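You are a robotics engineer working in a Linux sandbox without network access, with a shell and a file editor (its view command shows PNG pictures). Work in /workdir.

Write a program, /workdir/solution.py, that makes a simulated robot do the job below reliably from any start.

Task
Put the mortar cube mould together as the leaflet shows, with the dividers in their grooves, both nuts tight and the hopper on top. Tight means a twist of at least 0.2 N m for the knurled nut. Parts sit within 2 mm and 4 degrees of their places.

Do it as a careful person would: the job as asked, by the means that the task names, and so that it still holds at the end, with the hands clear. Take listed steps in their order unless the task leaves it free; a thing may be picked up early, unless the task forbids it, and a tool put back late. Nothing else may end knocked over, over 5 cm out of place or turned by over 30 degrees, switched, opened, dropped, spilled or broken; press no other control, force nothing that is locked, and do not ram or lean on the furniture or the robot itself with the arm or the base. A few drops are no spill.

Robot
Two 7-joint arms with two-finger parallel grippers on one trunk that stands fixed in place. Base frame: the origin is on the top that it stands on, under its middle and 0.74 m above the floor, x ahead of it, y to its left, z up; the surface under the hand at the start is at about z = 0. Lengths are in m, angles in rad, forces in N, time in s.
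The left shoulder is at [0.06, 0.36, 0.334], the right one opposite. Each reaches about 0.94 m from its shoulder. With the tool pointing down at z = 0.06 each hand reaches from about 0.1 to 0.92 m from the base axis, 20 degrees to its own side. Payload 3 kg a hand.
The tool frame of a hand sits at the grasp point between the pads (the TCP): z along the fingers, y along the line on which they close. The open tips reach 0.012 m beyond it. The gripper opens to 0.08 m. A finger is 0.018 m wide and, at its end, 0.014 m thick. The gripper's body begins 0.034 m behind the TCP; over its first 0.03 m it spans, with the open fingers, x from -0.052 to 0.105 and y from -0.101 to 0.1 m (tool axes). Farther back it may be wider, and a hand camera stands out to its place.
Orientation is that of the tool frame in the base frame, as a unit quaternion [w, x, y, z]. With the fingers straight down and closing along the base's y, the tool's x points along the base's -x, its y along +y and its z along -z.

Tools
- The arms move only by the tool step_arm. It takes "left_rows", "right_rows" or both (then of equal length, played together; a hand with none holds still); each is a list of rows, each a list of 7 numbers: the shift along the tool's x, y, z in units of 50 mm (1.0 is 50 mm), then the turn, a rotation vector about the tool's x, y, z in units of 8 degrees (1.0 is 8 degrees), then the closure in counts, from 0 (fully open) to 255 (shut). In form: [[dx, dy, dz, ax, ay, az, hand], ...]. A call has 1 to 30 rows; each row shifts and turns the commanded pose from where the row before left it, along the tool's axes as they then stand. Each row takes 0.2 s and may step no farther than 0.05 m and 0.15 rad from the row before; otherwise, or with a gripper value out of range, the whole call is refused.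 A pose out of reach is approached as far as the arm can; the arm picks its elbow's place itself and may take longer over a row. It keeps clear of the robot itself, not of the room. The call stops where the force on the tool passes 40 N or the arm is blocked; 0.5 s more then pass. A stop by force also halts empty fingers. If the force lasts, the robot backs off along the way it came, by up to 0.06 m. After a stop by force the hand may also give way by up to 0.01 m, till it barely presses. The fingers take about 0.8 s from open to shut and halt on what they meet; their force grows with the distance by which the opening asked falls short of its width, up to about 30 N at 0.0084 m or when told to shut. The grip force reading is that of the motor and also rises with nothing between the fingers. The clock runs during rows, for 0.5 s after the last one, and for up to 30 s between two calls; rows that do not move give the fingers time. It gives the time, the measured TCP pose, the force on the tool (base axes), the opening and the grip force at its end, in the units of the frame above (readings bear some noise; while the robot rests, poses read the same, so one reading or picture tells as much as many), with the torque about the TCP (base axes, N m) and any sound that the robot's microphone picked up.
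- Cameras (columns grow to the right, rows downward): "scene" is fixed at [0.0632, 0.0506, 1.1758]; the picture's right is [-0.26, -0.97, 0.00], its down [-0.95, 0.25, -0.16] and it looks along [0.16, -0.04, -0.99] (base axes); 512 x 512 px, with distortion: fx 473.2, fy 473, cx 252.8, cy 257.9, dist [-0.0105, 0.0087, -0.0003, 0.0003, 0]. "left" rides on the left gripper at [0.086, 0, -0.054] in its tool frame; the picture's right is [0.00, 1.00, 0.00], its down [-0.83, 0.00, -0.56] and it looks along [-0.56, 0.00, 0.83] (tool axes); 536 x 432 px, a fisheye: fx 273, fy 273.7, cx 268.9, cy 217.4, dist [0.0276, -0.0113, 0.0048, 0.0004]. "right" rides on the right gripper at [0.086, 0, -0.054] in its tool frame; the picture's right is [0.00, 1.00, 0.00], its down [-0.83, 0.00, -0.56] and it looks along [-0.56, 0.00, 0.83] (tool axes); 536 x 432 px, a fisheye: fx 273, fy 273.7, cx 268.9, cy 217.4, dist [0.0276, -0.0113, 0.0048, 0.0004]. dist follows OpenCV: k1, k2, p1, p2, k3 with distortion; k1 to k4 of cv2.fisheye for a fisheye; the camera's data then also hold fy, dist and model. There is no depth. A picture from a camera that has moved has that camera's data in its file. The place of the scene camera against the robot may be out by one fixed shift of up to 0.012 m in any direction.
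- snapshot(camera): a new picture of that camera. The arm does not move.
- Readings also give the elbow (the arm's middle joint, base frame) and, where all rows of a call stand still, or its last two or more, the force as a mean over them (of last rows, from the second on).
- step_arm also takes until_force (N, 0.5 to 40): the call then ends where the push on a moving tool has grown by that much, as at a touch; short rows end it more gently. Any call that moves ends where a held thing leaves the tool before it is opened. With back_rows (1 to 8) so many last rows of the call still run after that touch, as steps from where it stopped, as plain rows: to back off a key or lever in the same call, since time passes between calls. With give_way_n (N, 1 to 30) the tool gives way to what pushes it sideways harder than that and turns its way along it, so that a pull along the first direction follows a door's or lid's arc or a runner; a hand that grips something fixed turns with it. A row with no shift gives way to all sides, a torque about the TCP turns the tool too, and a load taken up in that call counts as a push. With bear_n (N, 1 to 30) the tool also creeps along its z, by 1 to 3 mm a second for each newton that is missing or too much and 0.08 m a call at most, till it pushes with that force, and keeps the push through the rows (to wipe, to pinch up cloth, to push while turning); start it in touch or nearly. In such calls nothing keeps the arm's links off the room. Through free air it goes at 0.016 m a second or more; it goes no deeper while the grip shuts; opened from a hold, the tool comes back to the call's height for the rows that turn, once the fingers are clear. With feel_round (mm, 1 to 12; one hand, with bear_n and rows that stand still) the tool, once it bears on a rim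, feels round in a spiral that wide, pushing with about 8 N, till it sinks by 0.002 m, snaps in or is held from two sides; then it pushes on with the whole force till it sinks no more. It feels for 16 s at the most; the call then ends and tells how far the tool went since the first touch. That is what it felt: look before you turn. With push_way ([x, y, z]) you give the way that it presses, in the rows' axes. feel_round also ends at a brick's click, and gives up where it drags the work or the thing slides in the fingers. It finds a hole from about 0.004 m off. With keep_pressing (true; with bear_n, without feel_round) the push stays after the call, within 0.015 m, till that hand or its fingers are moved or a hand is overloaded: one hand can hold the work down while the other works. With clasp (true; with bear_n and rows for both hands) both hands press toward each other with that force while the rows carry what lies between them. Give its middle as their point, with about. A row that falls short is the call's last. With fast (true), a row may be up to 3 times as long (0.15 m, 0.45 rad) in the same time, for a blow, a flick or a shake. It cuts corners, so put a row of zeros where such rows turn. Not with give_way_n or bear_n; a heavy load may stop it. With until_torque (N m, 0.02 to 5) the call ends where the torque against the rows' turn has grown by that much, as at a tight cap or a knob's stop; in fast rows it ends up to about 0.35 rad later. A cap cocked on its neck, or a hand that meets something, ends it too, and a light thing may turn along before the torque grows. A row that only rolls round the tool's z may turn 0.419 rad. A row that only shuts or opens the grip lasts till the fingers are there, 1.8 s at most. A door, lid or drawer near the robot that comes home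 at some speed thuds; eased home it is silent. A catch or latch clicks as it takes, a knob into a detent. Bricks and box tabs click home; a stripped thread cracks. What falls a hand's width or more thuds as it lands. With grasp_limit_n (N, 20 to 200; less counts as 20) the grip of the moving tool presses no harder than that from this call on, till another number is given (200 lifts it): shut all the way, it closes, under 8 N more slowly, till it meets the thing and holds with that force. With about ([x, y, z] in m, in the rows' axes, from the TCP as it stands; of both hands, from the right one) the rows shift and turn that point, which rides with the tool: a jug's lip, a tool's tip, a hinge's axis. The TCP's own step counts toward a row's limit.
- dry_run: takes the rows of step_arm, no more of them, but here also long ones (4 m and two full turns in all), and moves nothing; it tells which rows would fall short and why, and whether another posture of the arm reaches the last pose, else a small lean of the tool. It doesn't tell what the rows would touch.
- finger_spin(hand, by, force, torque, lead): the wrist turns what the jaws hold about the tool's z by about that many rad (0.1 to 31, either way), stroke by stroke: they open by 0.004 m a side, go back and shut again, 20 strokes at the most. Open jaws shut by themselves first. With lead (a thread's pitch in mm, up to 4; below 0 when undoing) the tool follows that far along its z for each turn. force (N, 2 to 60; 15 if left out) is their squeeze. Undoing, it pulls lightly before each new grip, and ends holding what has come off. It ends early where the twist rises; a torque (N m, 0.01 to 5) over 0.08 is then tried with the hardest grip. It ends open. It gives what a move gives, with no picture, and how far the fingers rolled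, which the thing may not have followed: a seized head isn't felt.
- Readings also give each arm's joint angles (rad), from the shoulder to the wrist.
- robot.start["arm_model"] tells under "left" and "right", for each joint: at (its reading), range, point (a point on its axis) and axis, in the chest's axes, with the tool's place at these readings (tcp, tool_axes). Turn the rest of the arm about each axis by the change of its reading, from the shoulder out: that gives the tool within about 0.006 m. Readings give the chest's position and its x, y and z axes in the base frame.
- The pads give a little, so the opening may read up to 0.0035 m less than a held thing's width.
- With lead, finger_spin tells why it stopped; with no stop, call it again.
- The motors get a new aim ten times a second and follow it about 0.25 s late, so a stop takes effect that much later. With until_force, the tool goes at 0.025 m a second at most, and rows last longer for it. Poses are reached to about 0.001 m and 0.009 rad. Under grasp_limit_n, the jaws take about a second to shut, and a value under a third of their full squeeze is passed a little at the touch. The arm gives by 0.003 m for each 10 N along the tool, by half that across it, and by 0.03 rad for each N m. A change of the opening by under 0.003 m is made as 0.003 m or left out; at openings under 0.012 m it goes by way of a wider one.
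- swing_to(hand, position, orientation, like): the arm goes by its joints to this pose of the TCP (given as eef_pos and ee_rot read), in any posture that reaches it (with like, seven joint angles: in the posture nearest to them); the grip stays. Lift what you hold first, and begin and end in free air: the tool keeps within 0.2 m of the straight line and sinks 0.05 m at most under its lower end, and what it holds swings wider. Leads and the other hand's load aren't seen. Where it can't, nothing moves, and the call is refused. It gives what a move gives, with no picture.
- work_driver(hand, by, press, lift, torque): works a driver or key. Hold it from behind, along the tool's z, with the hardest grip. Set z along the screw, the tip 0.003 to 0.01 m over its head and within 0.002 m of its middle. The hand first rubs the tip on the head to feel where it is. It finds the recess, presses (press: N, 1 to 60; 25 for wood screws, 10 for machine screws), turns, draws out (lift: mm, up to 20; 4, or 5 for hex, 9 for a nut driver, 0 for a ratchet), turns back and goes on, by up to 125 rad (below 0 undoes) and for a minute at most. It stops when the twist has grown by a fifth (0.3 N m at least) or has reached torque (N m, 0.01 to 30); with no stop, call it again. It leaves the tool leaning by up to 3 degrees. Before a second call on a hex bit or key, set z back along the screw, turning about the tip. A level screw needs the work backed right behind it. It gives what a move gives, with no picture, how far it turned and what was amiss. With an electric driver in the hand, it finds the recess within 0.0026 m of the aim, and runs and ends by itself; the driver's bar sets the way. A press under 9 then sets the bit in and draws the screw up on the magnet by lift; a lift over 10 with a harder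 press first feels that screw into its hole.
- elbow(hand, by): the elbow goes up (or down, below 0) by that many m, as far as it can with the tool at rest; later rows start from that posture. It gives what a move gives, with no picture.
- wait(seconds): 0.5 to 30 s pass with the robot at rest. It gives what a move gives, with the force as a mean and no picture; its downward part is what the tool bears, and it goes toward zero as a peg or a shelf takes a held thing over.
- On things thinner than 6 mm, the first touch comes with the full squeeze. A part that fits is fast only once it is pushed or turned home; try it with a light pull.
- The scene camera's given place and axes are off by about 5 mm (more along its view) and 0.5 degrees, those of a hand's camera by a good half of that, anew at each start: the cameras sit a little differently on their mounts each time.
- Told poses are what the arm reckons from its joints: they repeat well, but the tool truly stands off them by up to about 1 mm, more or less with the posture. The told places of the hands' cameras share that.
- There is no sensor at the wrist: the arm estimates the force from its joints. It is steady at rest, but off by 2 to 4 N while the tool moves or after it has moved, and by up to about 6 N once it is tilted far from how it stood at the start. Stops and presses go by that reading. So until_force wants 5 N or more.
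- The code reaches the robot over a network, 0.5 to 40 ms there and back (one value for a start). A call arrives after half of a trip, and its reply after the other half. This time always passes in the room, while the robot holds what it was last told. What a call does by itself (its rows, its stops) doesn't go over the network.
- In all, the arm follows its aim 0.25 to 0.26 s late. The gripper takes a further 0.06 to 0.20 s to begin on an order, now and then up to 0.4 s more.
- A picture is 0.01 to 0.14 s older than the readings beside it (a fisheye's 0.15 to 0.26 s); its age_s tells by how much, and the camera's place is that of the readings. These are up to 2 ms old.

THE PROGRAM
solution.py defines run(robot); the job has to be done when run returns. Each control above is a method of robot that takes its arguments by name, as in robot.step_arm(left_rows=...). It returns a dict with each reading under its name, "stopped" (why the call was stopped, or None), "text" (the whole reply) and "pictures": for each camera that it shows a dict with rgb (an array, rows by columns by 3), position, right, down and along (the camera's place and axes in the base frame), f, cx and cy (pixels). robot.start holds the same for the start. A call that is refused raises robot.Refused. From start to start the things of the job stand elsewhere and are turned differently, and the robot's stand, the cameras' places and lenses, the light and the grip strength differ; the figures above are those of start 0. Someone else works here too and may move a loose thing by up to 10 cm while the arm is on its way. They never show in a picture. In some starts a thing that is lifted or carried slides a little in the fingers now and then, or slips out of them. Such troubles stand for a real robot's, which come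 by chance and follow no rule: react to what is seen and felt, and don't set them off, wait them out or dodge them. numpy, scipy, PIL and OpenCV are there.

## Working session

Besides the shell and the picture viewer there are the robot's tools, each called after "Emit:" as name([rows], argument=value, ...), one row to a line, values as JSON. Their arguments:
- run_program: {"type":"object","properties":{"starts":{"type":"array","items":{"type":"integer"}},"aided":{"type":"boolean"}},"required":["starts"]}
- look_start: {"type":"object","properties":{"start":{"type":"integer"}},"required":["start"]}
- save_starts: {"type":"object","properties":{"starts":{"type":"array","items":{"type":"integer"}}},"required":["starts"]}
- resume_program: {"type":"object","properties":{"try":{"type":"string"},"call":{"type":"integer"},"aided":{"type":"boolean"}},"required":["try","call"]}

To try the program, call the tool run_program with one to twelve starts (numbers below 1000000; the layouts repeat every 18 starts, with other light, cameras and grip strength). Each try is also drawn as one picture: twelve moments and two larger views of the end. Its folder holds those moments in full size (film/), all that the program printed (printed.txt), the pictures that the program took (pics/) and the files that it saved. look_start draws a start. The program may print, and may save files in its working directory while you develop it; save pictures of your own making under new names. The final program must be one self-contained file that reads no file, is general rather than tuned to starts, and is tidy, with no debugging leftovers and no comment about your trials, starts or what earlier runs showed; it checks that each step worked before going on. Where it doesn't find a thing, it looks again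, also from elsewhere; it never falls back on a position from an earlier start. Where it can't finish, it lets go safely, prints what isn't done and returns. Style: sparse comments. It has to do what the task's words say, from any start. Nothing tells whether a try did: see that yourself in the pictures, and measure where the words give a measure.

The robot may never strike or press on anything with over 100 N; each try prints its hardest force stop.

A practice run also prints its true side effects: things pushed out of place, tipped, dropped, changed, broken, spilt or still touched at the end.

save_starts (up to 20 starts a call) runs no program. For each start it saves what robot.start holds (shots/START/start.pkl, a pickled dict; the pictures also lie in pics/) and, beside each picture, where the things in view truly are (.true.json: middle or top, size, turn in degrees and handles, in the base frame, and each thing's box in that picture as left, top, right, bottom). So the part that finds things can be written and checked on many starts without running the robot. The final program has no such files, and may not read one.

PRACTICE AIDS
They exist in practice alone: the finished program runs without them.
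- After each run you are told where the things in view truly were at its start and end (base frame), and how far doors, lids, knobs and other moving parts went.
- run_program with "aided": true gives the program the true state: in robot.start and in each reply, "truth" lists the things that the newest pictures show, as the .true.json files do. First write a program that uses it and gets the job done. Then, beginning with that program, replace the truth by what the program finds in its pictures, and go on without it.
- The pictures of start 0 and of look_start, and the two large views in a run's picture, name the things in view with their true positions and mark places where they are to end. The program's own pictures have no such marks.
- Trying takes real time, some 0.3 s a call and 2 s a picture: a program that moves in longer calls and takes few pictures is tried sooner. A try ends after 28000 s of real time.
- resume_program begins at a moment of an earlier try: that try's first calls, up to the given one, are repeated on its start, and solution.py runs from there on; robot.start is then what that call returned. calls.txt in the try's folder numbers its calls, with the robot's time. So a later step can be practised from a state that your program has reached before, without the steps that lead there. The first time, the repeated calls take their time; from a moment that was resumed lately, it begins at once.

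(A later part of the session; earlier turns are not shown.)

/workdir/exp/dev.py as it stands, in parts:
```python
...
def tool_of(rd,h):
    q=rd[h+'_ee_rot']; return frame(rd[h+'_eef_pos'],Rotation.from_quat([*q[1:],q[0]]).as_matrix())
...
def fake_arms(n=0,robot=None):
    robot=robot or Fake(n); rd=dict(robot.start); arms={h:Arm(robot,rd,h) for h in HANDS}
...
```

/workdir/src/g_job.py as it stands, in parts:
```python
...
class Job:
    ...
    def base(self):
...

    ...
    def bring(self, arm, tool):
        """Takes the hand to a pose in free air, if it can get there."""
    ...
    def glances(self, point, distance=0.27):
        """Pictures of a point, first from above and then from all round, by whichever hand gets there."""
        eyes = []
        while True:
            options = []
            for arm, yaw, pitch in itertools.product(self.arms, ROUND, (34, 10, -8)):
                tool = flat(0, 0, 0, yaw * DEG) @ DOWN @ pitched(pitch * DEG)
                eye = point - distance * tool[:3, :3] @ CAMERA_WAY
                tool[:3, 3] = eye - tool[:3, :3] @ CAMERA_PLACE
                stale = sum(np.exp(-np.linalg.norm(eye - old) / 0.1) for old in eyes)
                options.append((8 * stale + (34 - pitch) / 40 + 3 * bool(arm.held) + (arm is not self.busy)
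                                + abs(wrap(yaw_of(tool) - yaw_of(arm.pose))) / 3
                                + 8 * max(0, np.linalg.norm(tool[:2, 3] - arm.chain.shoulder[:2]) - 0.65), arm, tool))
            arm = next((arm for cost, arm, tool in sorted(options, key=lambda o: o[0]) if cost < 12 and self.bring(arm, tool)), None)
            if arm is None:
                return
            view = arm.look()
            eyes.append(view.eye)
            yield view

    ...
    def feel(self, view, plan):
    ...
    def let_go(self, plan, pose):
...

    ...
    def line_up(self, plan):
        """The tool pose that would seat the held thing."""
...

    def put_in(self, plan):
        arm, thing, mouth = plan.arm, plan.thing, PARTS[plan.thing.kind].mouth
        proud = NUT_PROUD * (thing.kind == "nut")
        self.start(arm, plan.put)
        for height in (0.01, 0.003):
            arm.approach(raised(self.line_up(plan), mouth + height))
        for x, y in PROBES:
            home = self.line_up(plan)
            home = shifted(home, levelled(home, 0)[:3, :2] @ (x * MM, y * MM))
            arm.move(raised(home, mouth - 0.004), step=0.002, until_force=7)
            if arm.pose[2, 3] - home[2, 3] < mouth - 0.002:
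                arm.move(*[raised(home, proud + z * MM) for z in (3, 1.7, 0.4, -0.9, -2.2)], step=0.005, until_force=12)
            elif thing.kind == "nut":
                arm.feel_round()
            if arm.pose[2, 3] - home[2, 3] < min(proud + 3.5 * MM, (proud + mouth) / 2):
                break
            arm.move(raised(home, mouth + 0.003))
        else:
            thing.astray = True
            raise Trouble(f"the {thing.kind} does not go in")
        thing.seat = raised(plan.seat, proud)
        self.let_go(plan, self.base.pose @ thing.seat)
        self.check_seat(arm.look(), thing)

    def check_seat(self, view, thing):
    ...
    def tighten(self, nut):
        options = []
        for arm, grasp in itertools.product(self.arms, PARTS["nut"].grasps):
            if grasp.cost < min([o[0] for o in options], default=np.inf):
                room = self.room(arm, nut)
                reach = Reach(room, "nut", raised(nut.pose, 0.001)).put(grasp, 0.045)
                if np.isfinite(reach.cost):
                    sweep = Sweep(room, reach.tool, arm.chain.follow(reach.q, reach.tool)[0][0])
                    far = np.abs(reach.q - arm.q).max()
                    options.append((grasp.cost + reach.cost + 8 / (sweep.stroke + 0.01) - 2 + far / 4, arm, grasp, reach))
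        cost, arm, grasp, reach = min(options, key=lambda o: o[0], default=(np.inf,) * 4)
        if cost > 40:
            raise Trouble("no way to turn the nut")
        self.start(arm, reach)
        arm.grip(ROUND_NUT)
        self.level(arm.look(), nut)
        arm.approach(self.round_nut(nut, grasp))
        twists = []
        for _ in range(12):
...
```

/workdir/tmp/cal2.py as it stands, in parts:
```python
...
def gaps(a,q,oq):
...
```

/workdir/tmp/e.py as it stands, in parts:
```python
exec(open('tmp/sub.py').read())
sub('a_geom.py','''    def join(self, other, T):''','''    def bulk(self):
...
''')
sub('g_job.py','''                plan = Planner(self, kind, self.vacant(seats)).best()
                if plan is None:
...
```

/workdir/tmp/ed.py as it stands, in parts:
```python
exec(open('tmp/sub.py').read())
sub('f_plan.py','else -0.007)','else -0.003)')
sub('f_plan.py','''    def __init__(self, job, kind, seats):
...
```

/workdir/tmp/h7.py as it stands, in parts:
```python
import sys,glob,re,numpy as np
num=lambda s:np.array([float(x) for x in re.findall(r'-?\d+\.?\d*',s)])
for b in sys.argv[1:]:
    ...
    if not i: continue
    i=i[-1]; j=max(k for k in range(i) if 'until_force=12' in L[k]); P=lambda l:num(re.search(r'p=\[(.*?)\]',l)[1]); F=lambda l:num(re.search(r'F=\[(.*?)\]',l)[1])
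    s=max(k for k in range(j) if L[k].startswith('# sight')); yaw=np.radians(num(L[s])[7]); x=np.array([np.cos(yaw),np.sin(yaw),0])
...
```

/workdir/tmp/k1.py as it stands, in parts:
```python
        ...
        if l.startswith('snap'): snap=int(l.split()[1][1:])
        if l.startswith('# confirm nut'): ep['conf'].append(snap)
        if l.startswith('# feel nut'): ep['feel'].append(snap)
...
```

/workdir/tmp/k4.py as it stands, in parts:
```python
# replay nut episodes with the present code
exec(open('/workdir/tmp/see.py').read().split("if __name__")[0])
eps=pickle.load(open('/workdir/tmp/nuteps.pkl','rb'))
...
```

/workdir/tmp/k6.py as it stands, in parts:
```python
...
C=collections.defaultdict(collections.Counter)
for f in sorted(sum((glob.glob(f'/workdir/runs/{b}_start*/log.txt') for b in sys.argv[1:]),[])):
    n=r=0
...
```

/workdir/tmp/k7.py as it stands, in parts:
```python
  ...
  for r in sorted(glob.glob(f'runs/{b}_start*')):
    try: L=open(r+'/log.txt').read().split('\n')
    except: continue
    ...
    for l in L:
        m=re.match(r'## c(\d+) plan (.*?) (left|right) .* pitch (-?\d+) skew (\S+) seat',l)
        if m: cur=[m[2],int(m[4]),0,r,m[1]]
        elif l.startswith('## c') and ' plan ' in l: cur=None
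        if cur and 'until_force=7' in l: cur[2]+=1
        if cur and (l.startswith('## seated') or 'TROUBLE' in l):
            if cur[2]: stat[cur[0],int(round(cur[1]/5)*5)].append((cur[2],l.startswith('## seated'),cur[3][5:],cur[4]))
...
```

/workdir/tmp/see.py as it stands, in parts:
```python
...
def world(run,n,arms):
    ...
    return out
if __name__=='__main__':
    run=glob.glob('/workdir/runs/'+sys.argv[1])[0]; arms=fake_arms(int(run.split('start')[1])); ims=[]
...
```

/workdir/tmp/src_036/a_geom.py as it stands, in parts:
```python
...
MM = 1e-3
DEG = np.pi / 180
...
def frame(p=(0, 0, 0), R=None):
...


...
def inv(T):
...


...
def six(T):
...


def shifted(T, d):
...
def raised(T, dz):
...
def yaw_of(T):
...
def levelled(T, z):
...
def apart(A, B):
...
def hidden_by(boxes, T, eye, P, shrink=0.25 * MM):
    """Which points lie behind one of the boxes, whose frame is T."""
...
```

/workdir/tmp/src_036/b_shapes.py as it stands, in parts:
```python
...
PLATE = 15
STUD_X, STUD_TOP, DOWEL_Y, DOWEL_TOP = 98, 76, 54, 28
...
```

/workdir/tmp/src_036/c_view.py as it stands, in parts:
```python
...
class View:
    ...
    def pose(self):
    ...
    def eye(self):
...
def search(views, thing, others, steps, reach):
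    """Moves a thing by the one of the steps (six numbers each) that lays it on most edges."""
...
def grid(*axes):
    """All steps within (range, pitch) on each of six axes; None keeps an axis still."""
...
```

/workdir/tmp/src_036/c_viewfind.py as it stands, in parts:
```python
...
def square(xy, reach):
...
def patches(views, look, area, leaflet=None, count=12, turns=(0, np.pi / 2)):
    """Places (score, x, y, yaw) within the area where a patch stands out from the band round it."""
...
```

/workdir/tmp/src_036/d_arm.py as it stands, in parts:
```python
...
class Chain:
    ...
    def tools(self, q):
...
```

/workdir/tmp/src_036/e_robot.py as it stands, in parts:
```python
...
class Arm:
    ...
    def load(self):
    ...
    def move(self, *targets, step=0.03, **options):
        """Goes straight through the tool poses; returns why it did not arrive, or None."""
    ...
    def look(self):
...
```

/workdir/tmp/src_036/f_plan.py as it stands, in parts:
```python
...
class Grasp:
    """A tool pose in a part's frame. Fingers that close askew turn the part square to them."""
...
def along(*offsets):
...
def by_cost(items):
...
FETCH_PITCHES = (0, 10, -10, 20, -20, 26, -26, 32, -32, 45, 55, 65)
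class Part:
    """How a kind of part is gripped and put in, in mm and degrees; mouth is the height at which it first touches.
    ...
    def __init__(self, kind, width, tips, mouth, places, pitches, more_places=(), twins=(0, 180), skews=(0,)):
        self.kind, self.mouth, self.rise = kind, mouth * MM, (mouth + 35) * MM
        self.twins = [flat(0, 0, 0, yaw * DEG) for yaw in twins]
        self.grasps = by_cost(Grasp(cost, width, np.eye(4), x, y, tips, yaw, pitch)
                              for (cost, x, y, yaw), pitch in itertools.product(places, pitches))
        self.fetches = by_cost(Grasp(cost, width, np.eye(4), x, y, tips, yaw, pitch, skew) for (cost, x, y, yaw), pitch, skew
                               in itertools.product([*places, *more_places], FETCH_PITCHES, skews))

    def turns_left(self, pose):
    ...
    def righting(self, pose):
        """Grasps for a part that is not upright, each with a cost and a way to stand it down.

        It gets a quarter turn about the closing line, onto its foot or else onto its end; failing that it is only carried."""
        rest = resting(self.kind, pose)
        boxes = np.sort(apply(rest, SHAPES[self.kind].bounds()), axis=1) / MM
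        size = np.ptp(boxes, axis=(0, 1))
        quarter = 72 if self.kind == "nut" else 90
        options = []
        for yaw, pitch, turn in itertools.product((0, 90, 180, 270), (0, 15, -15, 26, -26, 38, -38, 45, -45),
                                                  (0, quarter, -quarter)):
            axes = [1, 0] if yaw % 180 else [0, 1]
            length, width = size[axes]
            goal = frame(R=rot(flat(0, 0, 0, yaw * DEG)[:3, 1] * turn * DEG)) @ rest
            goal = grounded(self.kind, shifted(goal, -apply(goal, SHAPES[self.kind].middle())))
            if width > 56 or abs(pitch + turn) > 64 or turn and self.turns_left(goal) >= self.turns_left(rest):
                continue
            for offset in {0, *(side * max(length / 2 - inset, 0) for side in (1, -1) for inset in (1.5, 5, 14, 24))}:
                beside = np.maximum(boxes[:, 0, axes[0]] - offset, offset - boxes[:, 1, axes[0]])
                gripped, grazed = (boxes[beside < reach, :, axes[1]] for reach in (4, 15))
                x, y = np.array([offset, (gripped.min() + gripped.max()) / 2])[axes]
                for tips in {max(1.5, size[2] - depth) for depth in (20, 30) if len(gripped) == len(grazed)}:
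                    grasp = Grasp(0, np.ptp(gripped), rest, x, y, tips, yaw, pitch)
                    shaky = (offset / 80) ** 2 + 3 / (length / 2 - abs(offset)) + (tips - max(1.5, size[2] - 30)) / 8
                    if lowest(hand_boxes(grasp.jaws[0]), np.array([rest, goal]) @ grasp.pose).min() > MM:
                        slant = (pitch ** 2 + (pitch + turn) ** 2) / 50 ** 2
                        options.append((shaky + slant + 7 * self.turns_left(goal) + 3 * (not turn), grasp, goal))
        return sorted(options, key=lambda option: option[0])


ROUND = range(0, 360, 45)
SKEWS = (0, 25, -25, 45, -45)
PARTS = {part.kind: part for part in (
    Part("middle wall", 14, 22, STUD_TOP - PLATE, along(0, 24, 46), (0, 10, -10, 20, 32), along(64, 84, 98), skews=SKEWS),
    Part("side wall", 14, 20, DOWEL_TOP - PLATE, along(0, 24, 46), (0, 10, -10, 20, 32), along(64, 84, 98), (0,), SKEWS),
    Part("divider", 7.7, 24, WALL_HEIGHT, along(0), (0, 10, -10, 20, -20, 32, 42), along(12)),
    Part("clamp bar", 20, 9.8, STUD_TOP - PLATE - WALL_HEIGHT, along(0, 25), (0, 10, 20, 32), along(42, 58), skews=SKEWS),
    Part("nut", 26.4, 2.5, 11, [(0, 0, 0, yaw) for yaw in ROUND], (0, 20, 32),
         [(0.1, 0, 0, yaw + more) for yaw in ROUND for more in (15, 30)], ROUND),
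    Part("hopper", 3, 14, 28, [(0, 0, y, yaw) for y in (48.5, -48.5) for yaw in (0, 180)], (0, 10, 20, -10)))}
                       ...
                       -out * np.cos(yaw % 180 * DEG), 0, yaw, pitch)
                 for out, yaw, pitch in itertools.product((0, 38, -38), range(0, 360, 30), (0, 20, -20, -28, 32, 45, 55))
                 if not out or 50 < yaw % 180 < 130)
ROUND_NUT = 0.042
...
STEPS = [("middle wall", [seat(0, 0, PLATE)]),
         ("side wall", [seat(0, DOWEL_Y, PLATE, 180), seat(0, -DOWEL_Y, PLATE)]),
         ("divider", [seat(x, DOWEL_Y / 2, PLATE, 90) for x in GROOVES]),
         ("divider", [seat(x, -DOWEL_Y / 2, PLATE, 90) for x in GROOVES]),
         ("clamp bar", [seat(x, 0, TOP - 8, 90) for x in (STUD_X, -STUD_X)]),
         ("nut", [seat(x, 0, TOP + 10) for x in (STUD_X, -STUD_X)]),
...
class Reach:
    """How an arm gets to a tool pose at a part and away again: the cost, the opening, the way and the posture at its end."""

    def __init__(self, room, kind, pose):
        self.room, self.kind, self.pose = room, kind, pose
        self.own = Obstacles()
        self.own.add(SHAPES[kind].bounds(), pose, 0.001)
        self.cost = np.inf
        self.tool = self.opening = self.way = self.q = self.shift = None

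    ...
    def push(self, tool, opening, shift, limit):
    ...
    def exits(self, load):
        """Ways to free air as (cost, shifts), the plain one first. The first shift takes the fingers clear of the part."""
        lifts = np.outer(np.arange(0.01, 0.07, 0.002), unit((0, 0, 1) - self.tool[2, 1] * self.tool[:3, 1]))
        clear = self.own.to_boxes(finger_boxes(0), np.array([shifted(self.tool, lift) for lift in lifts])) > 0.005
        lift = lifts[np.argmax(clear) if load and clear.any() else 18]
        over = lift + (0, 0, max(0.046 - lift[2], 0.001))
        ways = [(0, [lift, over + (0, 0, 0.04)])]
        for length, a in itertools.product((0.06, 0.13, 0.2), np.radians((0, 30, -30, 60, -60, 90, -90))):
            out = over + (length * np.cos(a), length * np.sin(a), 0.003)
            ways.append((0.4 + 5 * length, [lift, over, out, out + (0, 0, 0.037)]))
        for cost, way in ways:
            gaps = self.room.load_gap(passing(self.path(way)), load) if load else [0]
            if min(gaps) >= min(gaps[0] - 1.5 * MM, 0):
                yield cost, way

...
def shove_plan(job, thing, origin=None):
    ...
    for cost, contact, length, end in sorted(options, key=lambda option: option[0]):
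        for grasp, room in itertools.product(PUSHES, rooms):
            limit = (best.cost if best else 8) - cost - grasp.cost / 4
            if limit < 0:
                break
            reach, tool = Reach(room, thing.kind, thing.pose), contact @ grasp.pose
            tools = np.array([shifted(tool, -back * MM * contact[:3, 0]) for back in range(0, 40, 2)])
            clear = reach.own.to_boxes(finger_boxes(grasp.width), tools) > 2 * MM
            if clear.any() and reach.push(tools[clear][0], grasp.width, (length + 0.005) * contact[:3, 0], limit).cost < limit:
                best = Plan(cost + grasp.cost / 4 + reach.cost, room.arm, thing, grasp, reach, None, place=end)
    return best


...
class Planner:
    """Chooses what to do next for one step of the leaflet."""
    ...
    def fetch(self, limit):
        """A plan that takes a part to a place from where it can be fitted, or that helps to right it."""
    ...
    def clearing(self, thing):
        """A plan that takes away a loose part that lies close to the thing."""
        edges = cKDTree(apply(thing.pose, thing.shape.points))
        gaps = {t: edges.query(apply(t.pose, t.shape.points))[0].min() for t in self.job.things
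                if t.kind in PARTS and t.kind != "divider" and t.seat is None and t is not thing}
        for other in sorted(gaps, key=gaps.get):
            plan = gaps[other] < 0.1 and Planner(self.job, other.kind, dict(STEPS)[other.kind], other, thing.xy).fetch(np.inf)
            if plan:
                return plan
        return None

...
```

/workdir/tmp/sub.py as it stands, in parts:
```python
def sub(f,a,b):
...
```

View /workdir/tmp/m.png

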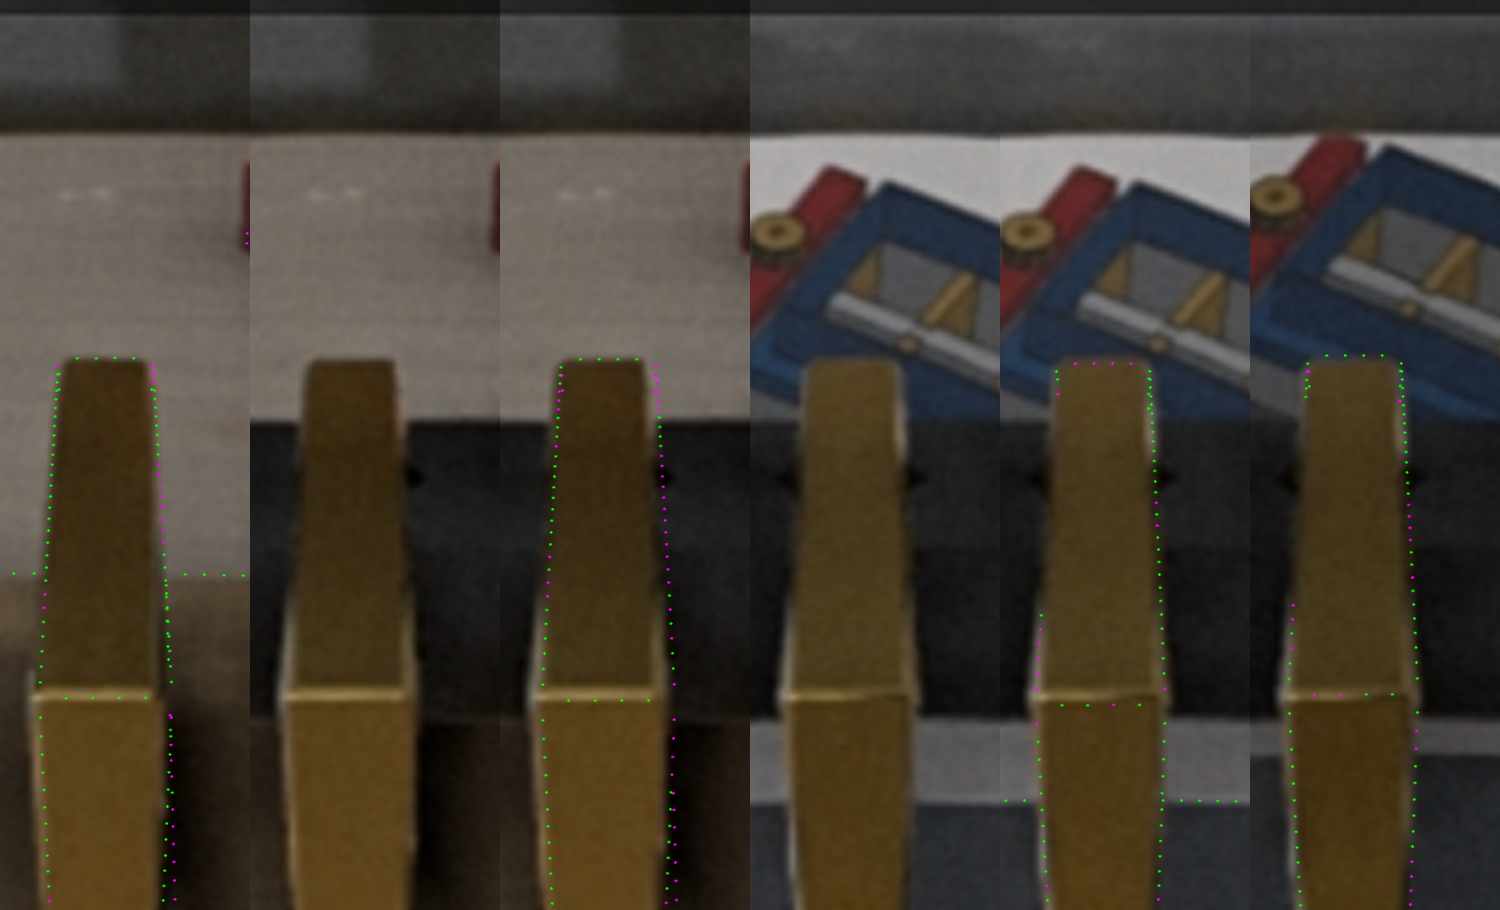

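```bash
cd /workdir && export OMP_NUM_THREADS=1 && cat > exp/t_anchor.py <<'E'
exec(open('/workdir/tmp/see.py').read().split("if __name__")[0])
import re
num=lambda s:np.array([float(x) for x in re.findall(r'-?\d+\.?\d*',s)])
def episodes(run):
    L=open(run+'/log.txt').read().split('\n'); cur=None; last=None
    for l in L:
        m=re.match(r'## c(\d+) plan (.*?) (left|right) .* pitch (-?\d+) skew (\S+) seat',l)
        if m: cur=dict(kind=m[2],pitch=int(m[4]),c=m[1],feels=[],conf=[],probes=0,logged=[])
        elif l.startswith('## c'): cur=None
        if l.startswith('snap'): last=int(l[6:9])
        if not cur: continue
        if l.startswith('# confirm'): cur['conf'].append(last)
        if l.startswith('# feel'): cur['feels'].append(last); cur['logged'].append(num(l))
        if 'until_force=7' in l: cur['probes']+=1
        if 'until_force=12' in l or 'feel_round' in l: cur['p']=num(re.search(r'p=\[(.*?)\]',l)[1])
        if l.startswith('## seated') and 'Missing' not in l and cur['conf']:
            cur['seen']=num(l); cur['end']=last; yield cur; cur=None
out=[]
for run in sorted(sum((glob.glob(f'/workdir/runs/{b}_start*') for b in sys.argv[1:]),[])):
    arms=fake_arms(int(run.split('start')[1]))
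    for e in episodes(run):
        e['run']=run
        first=world(run,e['feels'][0],arms); held=next(t for t in first if t.hand); k=first.index(held); e['prior']=held.pose
        end=world(run,e['end'],arms)[k].pose
        p=pickle.load(open(f"{run}/s{e['feels'][-1]:03d}.pkl",'rb')); tool=tool_of(p['read'],p['cam']); tool[:3,3]=e['p']*MM
        e['true']=inv(tool)@end@frame(np.r_[e['seen'][:2],0]*MM); out.append(e)
pickle.dump(out,open('/workdir/tmp/episodes.pkl','wb')); print(len(out))
E
python exp/t_anchor.py 023 032 037
cat > exp/t_anchor2.py <<'E'
exec(open('/workdir/tmp/see.py').read().split("if __name__")[0])
E=pickle.load(open('/workdir/tmp/episodes.pkl','rb'))
kind=sys.argv[1]
def plain(sig,anchor):
    def f(views,held,things):
        global IN_HAND
        IN_HAND=np.array([sig[0]*MM,sig[1]*MM,sig[2]*MM,0.3*DEG,sig[3]*DEG,0.3*DEG]); a=held.pose
        for v,ts in zip(views,things):
            if anchor: held.pose=a
            s=feel(v,held,[t for t in ts if not t.hand]+[held])
            d,an=apart(a,held.pose)
            if d>2*MM or an>2*DEG: a=held.pose
        return s
    return f
V={'prior':lambda *a:1,'now':plain((1,.6,.6,.5),0),'anch':plain((1,.6,.6,.5),1),'a.3':plain((.3,.6,.3,.3),1),'a.15':plain((.15,.6,.3,.2),1),'n.15':plain((.15,.6,.3,.2),0),'n.1':plain((.1,.6,.1,.1),0)}
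R={k:[] for k in V}; meta=[]
for e in E:
    if e['kind']!=kind: continue
    run=e['run']; arms=fake_arms(int(run.split('start')[1])); ns=e['feels'][:4]
    things=[world(run,n,arms) for n in ns]; views=[load(f'{run}/s{n:03d}.pkl',arms) for n in ns]
    held=next(t for t in things[0] if t.hand); meta.append((run[-12:],e['c'],e['pitch'],e['probes']))
    for k,f in V.items():
        held.pose=e['prior']; s=f(views,held,things); R[k].append(np.r_[six(inv(e['true'])@held.pose)[:3]/MM,s])
pickle.dump((R,meta),open('/workdir/tmp/anchor.pkl','wb'))
for k,v in R.items():
    v=np.array(v); print(k,len(v),'median',np.median(v,0),'|x| 50/80/95/max',np.percentile(np.abs(v[:,0]),(50,80,95,100)),'|y|',np.percentile(np.abs(v[:,1]),(50,95)),'z',np.percentile(v[:,2],(0,5,50,95,100)),'share',np.percentile(v[:,3],(0,5,20)))
E
time python exp/t_anchor2.py divider
```

```text
549
prior 266 median [ 0.1  -0.15  0.1   1.  ] |x| 50/80/95/max [0.51 0.93 1.57 5.03] |y| [0.36 1.13] z [-1.71 -0.37  0.1   0.85  4.6 ] share [1. 1. 1.]
now 266 median [ 0.21 -0.   -0.19  0.98] |x| 50/80/95/max [0.49 0.83 1.27 2.33] |y| [0.22 0.82] z [-1.3  -0.87 -0.19  0.33  2.79] share [0.54 0.87 0.96]
anch 266 median [ 0.13 -0.06 -0.04  0.98] |x| 50/80/95/max [0.51 0.94 1.9  5.19] |y| [0.27 0.9 ] z [-1.65 -0.61 -0.04  0.6   4.01] share [0.56 0.81 0.95]
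a.3 266 median [ 0.15 -0.07  0.01  0.98] |x| 50/80/95/max [0.54 1.04 2.31 5.37] |y| [0.26 0.89] z [-1.79 -0.77  0.01  0.84  3.78] share [0.56 0.78 0.94]
a.15 266 median [ 0.16 -0.07 -0.    0.98] |x| 50/80/95/max [0.53 1.07 2.34 5.3 ] |y| [0.26 0.89] z [-1.79 -0.84 -0.    0.83  3.76] share [0.56 0.78 0.94]
n.15 266 median [ 0.14  0.02 -0.08  0.98] |x| 50/80/95/max [0.48 0.92 1.76 5.15] |y| [0.23 0.84] z [-1.45 -0.87 -0.08  0.73  4.33] share [0.6  0.79 0.96]
n.1 266 median [ 0.14  0.   -0.01  0.98] |x| 50/80/95/max [0.46 0.91 1.86 6.48] |y| [0.23 0.82] z [-1.48 -0.95 -0.01  1.03  4.15] share [0.55 0.74 0.94]
real	2m5.414s
user	1m59.116s
sys	0m3.154s
```

```bash
cd /workdir && python - <<'E'
exec(open('tmp/sub.py').read())
sub('g_job.py',"""            home = self.line_up(plan)
            home = shifted(home, levelled(home, 0)[:3, :2] @ (x * MM, y * MM))
""","""            sighted = self.line_up(plan)
            home = shifted(sighted, levelled(sighted, 0)[:3, :2] @ (x * MM, y * MM))
""")
sub('g_job.py',"""        thing.seat = raised(plan.seat, proud)
        self.let_go(plan, self.base.pose @ thing.seat)
        self.check_seat(arm.look(), thing)
""","""        if thing.kind == "hopper":
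            self.centre(arm, sighted)
        thing.seat = raised(plan.seat, proud)
        self.let_go(plan, self.base.pose @ thing.seat)
        self.check_seat(arm.look(), thing)

    def centre(self, arm, home):
        \"\"\"Sets the hopper down anew if the hand has strayed along the mould, where nothing guides it.\"\"\"
        lengthwise = self.base.pose[:3, 0]
        for _ in range(3):
            off = lengthwise @ (home - arm.pose)[:3, 3]
            if abs(off) < 0.7 * MM:
                return
            end = shifted(arm.aim, 0.8 * off * lengthwise)
            arm.move(raised(arm.aim, 0.005), raised(end, 0.005))
            arm.move(end, step=0.0013, until_force=12)
""")
E
for s in "c_view.py 130" "c_viewfind.py 129" "c_viewfind.py 143" "c_viewhunt.py 44" "c_viewhunt.py 77" "d_arm.py 146"; do set -- $s; sed -n "$(($2-1)),$(($2+1))p" src/$1; echo; done; tail -5 runs/037_start108/calls.txt | cut -c1-300; grep -m3 until_torque runs/037_start108/calls.txt | cut -c1-300
```

```text
            across = np.abs((gap * normal[i]).sum(1))
            close = (ids[i] != ids[j]) & (np.abs((along[i] * along[j]).sum(1)) > 0.9) & (across < crowd) & (across > 0.7)
            good[i[close]] = good[j[close]] = False

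        pitch = max(0.7 * pixel, span / 8)
        steps = grid((span, pitch), (span, pitch), None, None, None, (turn, max(pitch / size, turn / 8)) if turn else None)
        search(views, thing, others, steps, min(40, (span + turn * size) / pixel + 3))

        if unit(view.eye - outline)[:, 2].min() > 0.7 and view.shows(outline).all():
            for score, x, y, _ in patches([view], look, square(thing.xy, 0.015), leaflet, 1, (yaw_of(thing.pose), 0.08)):
                if score > 0.5:

        self.sights = cKDTree(unit(self.random.normal(size=(300, 3))))
        self.points, self.tangents, self.lengths = (np.array(column) for column in zip(*map(self.aspect, self.sights.data)))
        self.hull = self.shape.points[::len(self.shape.points) // 60 + 1] - self.middle

        points = shape.outline_from(eye)
        weight = ~hidden_by(shape.boxes, np.eye(4), eye, points) * np.linalg.norm(np.cross(shape.tangents, sight), axis=1)
        some = np.searchsorted(np.cumsum(weight), (np.arange(36) + 0.5) / 36 * weight.sum())

def ball_gaps(a, b):
    return (np.linalg.norm(a[:, :, None, :3] - b[:, None, :, :3], axis=3) - a[:, :, None, 3] - b[:, None, :, 3]).min((1, 2))


793 1159.9 s step_arm
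794 1160.9 s wait
795 1160.9 s snapshot
796 1163.7 s swing_to
797 1166.2 s swing_to
```

```bash
cd /workdir && python - <<'E'
exec(open('tmp/sub.py').read())
sub('c_view.py',"""            close = (ids[i] != ids[j]) & (np.abs((along[i] * along[j]).sum(1)) > 0.9) & (across < crowd) & (across > 0.7)
""","""            parallel = np.abs((along[i] * along[j]).sum(1)) > 0.9
            close = (ids[i] != ids[j]) & parallel & (across < crowd) & (across > 0.7)
""")
sub('c_viewfind.py',"""        steps = grid((span, pitch), (span, pitch), None, None, None, (turn, max(pitch / size, turn / 8)) if turn else None)
""","""        turns = (turn, max(pitch / size, turn / 8)) if turn else None
        steps = grid((span, pitch), (span, pitch), None, None, None, turns)
""")
sub('c_viewfind.py',"""            for score, x, y, _ in patches([view], look, square(thing.xy, 0.015), leaflet, 1, (yaw_of(thing.pose), 0.08)):
""","""            turns = yaw_of(thing.pose), 0.08
            for score, x, y, _ in patches([view], look, square(thing.xy, 0.015), leaflet, 1, turns):
""")
sub('c_viewhunt.py',"""        self.points, self.tangents, self.lengths = (np.array(column) for column in zip(*map(self.aspect, self.sights.data)))
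""","""        self.points, self.tangents, self.lengths = map(np.array, zip(*map(self.aspect, self.sights.data)))
""")
sub('c_viewhunt.py',"""        weight = ~hidden_by(shape.boxes, np.eye(4), eye, points) * np.linalg.norm(np.cross(shape.tangents, sight), axis=1)
""","""        seen = ~hidden_by(shape.boxes, np.eye(4), eye, points)
        weight = seen * np.linalg.norm(np.cross(shape.tangents, sight), axis=1)
""")
sub('d_arm.py',"""    return (np.linalg.norm(a[:, :, None, :3] - b[:, None, :, :3], axis=3) - a[:, :, None, 3] - b[:, None, :, 3]).min((1, 2))
""","""    a, b = a[:, :, None], b[:, None]
    return (np.linalg.norm(a[..., :3] - b[..., :3], axis=3) - a[..., 3] - b[..., 3]).min((1, 2))
""")
sub('f_plan.py',"""        self.fetches = by_cost(Grasp(cost, width, np.eye(4), x, y, tips, yaw, pitch, skew) for (cost, x, y, yaw), pitch, skew
                               in itertools.product([*places, *more_places], FETCH_PITCHES, skews))
""","""        fetches = itertools.product([*places, *more_places], FETCH_PITCHES, skews)
        self.fetches = by_cost(Grasp(cost, width, np.eye(4), x, y, tips, yaw, pitch, skew)
                               for (cost, x, y, yaw), pitch, skew in fetches)
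""")
sub('f_plan.py',"It gets a quarter turn about the closing line, onto its foot or else onto its end; failing that it is only carried.","It gets a quarter turn about the closing line, onto its foot or its end; failing that it is only carried.")
sub('f_plan.py',"""    Part("middle wall", 14, 22, STUD_TOP - PLATE, along(0, 24, 46), (0, 10, -10, 20, 32), along(64, 84, 98), skews=SKEWS),
    Part("side wall", 14, 20, DOWEL_TOP - PLATE, along(0, 24, 46), (0, 10, -10, 20, 32), along(64, 84, 98), (0,), SKEWS),
""","""    Part("middle wall", 14, 22, STUD_TOP - PLATE, along(0, 24, 46), (0, 10, -10, 20, 32),
         along(64, 84, 98), skews=SKEWS),
    Part("side wall", 14, 20, DOWEL_TOP - PLATE, along(0, 24, 46), (0, 10, -10, 20, 32),
         along(64, 84, 98), twins=(0,), skews=SKEWS),
""")
sub('f_plan.py',"""along(0, 25), (0, 10, 20, 32), along(42, 58), skews=SKEWS),""","""along(0, 25), (0, 10, 20, 32),
         along(42, 58), skews=SKEWS),""")
sub('f_plan.py',"for more in (15, 30)], ROUND),","for more in (15, 30)], twins=ROUND),")
sub('f_plan.py',"How an arm gets to a tool pose at a part and away again: the cost, the opening, the way and the posture at its end.","How an arm gets to a part and away again: the cost, the opening, the way and the posture at its end.")
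sub('f_plan.py',"Ways to free air as (cost, shifts), the plain one first. The first shift takes the fingers clear of the part.","Ways to free air as (cost, shifts), the plain one first; each begins by lifting the fingers clear.")
sub('f_plan.py',"""            if clear.any() and reach.push(tools[clear][0], grasp.width, (length + 0.005) * contact[:3, 0], limit).cost < limit:
""","""            shift = (length + 0.005) * contact[:3, 0]
            if clear.any() and reach.push(tools[clear][0], grasp.width, shift, limit).cost < limit:
""")
sub('f_plan.py',"""        for other in sorted(gaps, key=gaps.get):
            plan = gaps[other] < 0.1 and Planner(self.job, other.kind, dict(STEPS)[other.kind], other, thing.xy).fetch(np.inf)
""","""        for other in sorted((t for t in gaps if gaps[t] < 0.1), key=gaps.get):
            plan = Planner(self.job, other.kind, dict(STEPS)[other.kind], other, thing.xy).fetch(np.inf)
""")
sub('g_job.py',"""            arm = next((arm for cost, arm, tool in sorted(options, key=lambda o: o[0]) if cost < 12 and self.bring(arm, tool)), None)
""","""            options.sort(key=lambda option: option[0])
            arm = next((arm for cost, arm, tool in options if cost < 12 and self.bring(arm, tool)), None)
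""")
sub('g_job.py',"""                    options.append((grasp.cost + reach.cost + 8 / (sweep.stroke + 0.01) - 2 + far / 4, arm, grasp, reach))
""","""                    cost = grasp.cost + reach.cost + 8 / (sweep.stroke + 0.01) - 2 + far / 4
                    options.append((cost, arm, grasp, reach))
""")
E
awk 'length>120{print FILENAME": "FNR": "length}' src/*.py; cat src/*.py > tmp/clean.py; python -m pyflakes tmp/clean.py; echo "_wrap(Job,'centre',lambda job,r,dt,a,h:_log('## centred',r,'%.1f'%(job.base.pose[:3,0]@(h-a.pose)[:3,3]/MM)))" >> exp/rec2.py; ./mk.sh; export OMP_NUM_THREADS=1; time python exp/t_job.py 4 2>&1 | tail -8 | cut -c1-200; python exp/t_hunt.py 2>&1 | tail -3 | cut -c1-200
```

```text
src/f_plan.py: 95: 121
4: baseshoveleft [ 0.41  0.32  0.03 -0.   -2.79 -0.  ] [ -0.22 -65.     0.  ] [306.46 277.58 136.35] baseshoveright [ 0.41  0.27  0.03  0.45 -3.11 -0.  ] [  9.85 -33.59   0.  ] [315.81 267.91 130.7 ] 
    cs=cases(); sel=eval(sys.argv[1]); sheet([one(*cs[k]) for k in sel],6,f'/workdir/tmp/{sys.argv[2]}.png')
                         ~~~~~~~~^^^
IndexError: list index out of range
python3.13: No module named pyflakes

real	1m59.221s
user	1m58.099s
sys	0m0.817s
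```

```bash
cd /workdir && python - <<'E'
exec(open('tmp/sub.py').read())
sub('f_plan.py',"""                 for out, yaw, pitch in itertools.product((0, 38, -38), range(0, 360, 30), (0, 20, -20, -28, 32, 45, 55))
""","""                 for out in (0, 38, -38) for yaw in range(0, 360, 30) for pitch in (0, 20, -20, -28, 32, 45, 55)
""")
E
cat > tmp/lint.py <<'E'
import ast,sys,builtins,collections,symtable
src=open(sys.argv[1]).read(); t=ast.parse(src)
loads=collections.Counter(n.id for n in ast.walk(t) if isinstance(n,ast.Name) and isinstance(n.ctx,ast.Load))
attrs=collections.Counter(n.attr for n in ast.walk(t) if isinstance(n,ast.Attribute) and isinstance(n.ctx,ast.Load))
top=symtable.symtable(src,'s','exec'); G={s.get_name() for s in top.get_symbols() if s.is_assigned() or s.is_imported() or s.is_namespace()}
print('unused globals',[g for g in G if not loads[g] and g!='run'])
print('unused methods',[f.name for c in t.body if isinstance(c,ast.ClassDef) for f in c.body if isinstance(f,ast.FunctionDef) and not attrs[f.name] and not f.name.startswith('__')])
print('unused attrs',{n.attr for n in ast.walk(t) if isinstance(n,ast.Attribute) and isinstance(n.ctx,ast.Store) and not attrs[n.attr]})
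def walk(tb):
    for s in tb.get_symbols():
        if s.is_global() and s.is_referenced() and s.get_name() not in G and not hasattr(builtins,s.get_name()): print('undefined',s.get_name(),tb.get_name())
    for c in tb.get_children(): walk(c)
walk(top)
for f in ast.walk(t):
    if isinstance(f,ast.FunctionDef):
        L={n.id for n in ast.walk(f) if isinstance(n,ast.Name) and isinstance(n.ctx,ast.Load)}
        S={n.id for n in ast.walk(f) if isinstance(n,ast.Name) and isinstance(n.ctx,ast.Store)}|{a.arg for a in f.args.args}
        if S-L-{'_','self'}: print('unused in',f.name,S-L-{'_','self'})
E
cat src/*.py > tmp/clean.py; python tmp/lint.py tmp/clean.py; awk 'length>120{print FILENAME": "FNR": "length}' src/*.py; export OMP_NUM_THREADS=1; python exp/t_hunt.py "[0,5,11]" m 2>&1 | tail -4 | cut -c1-200; ./mk.sh; cp -r src tmp/src_038
```

```text
unused globals []
unused methods []
unused attrs set()
36 10 side wall sup 0.87 3148 up [0. 0. 1.] z 15 55 away 24 ('err 1', [0.015, 0.055]) 3+4s
45 10 side wall sup 0.93 3095 up [ 0.11 -0.99  0.  ] z 0 38 away 70 ('err 1', [0.0, 0.038]) 3+4s
46 36 divider sup 0.77 957 up [-0. -1.  0.] z 0 8 away 74 ('err 1', [0.0, 0.008]) 3+4s
```

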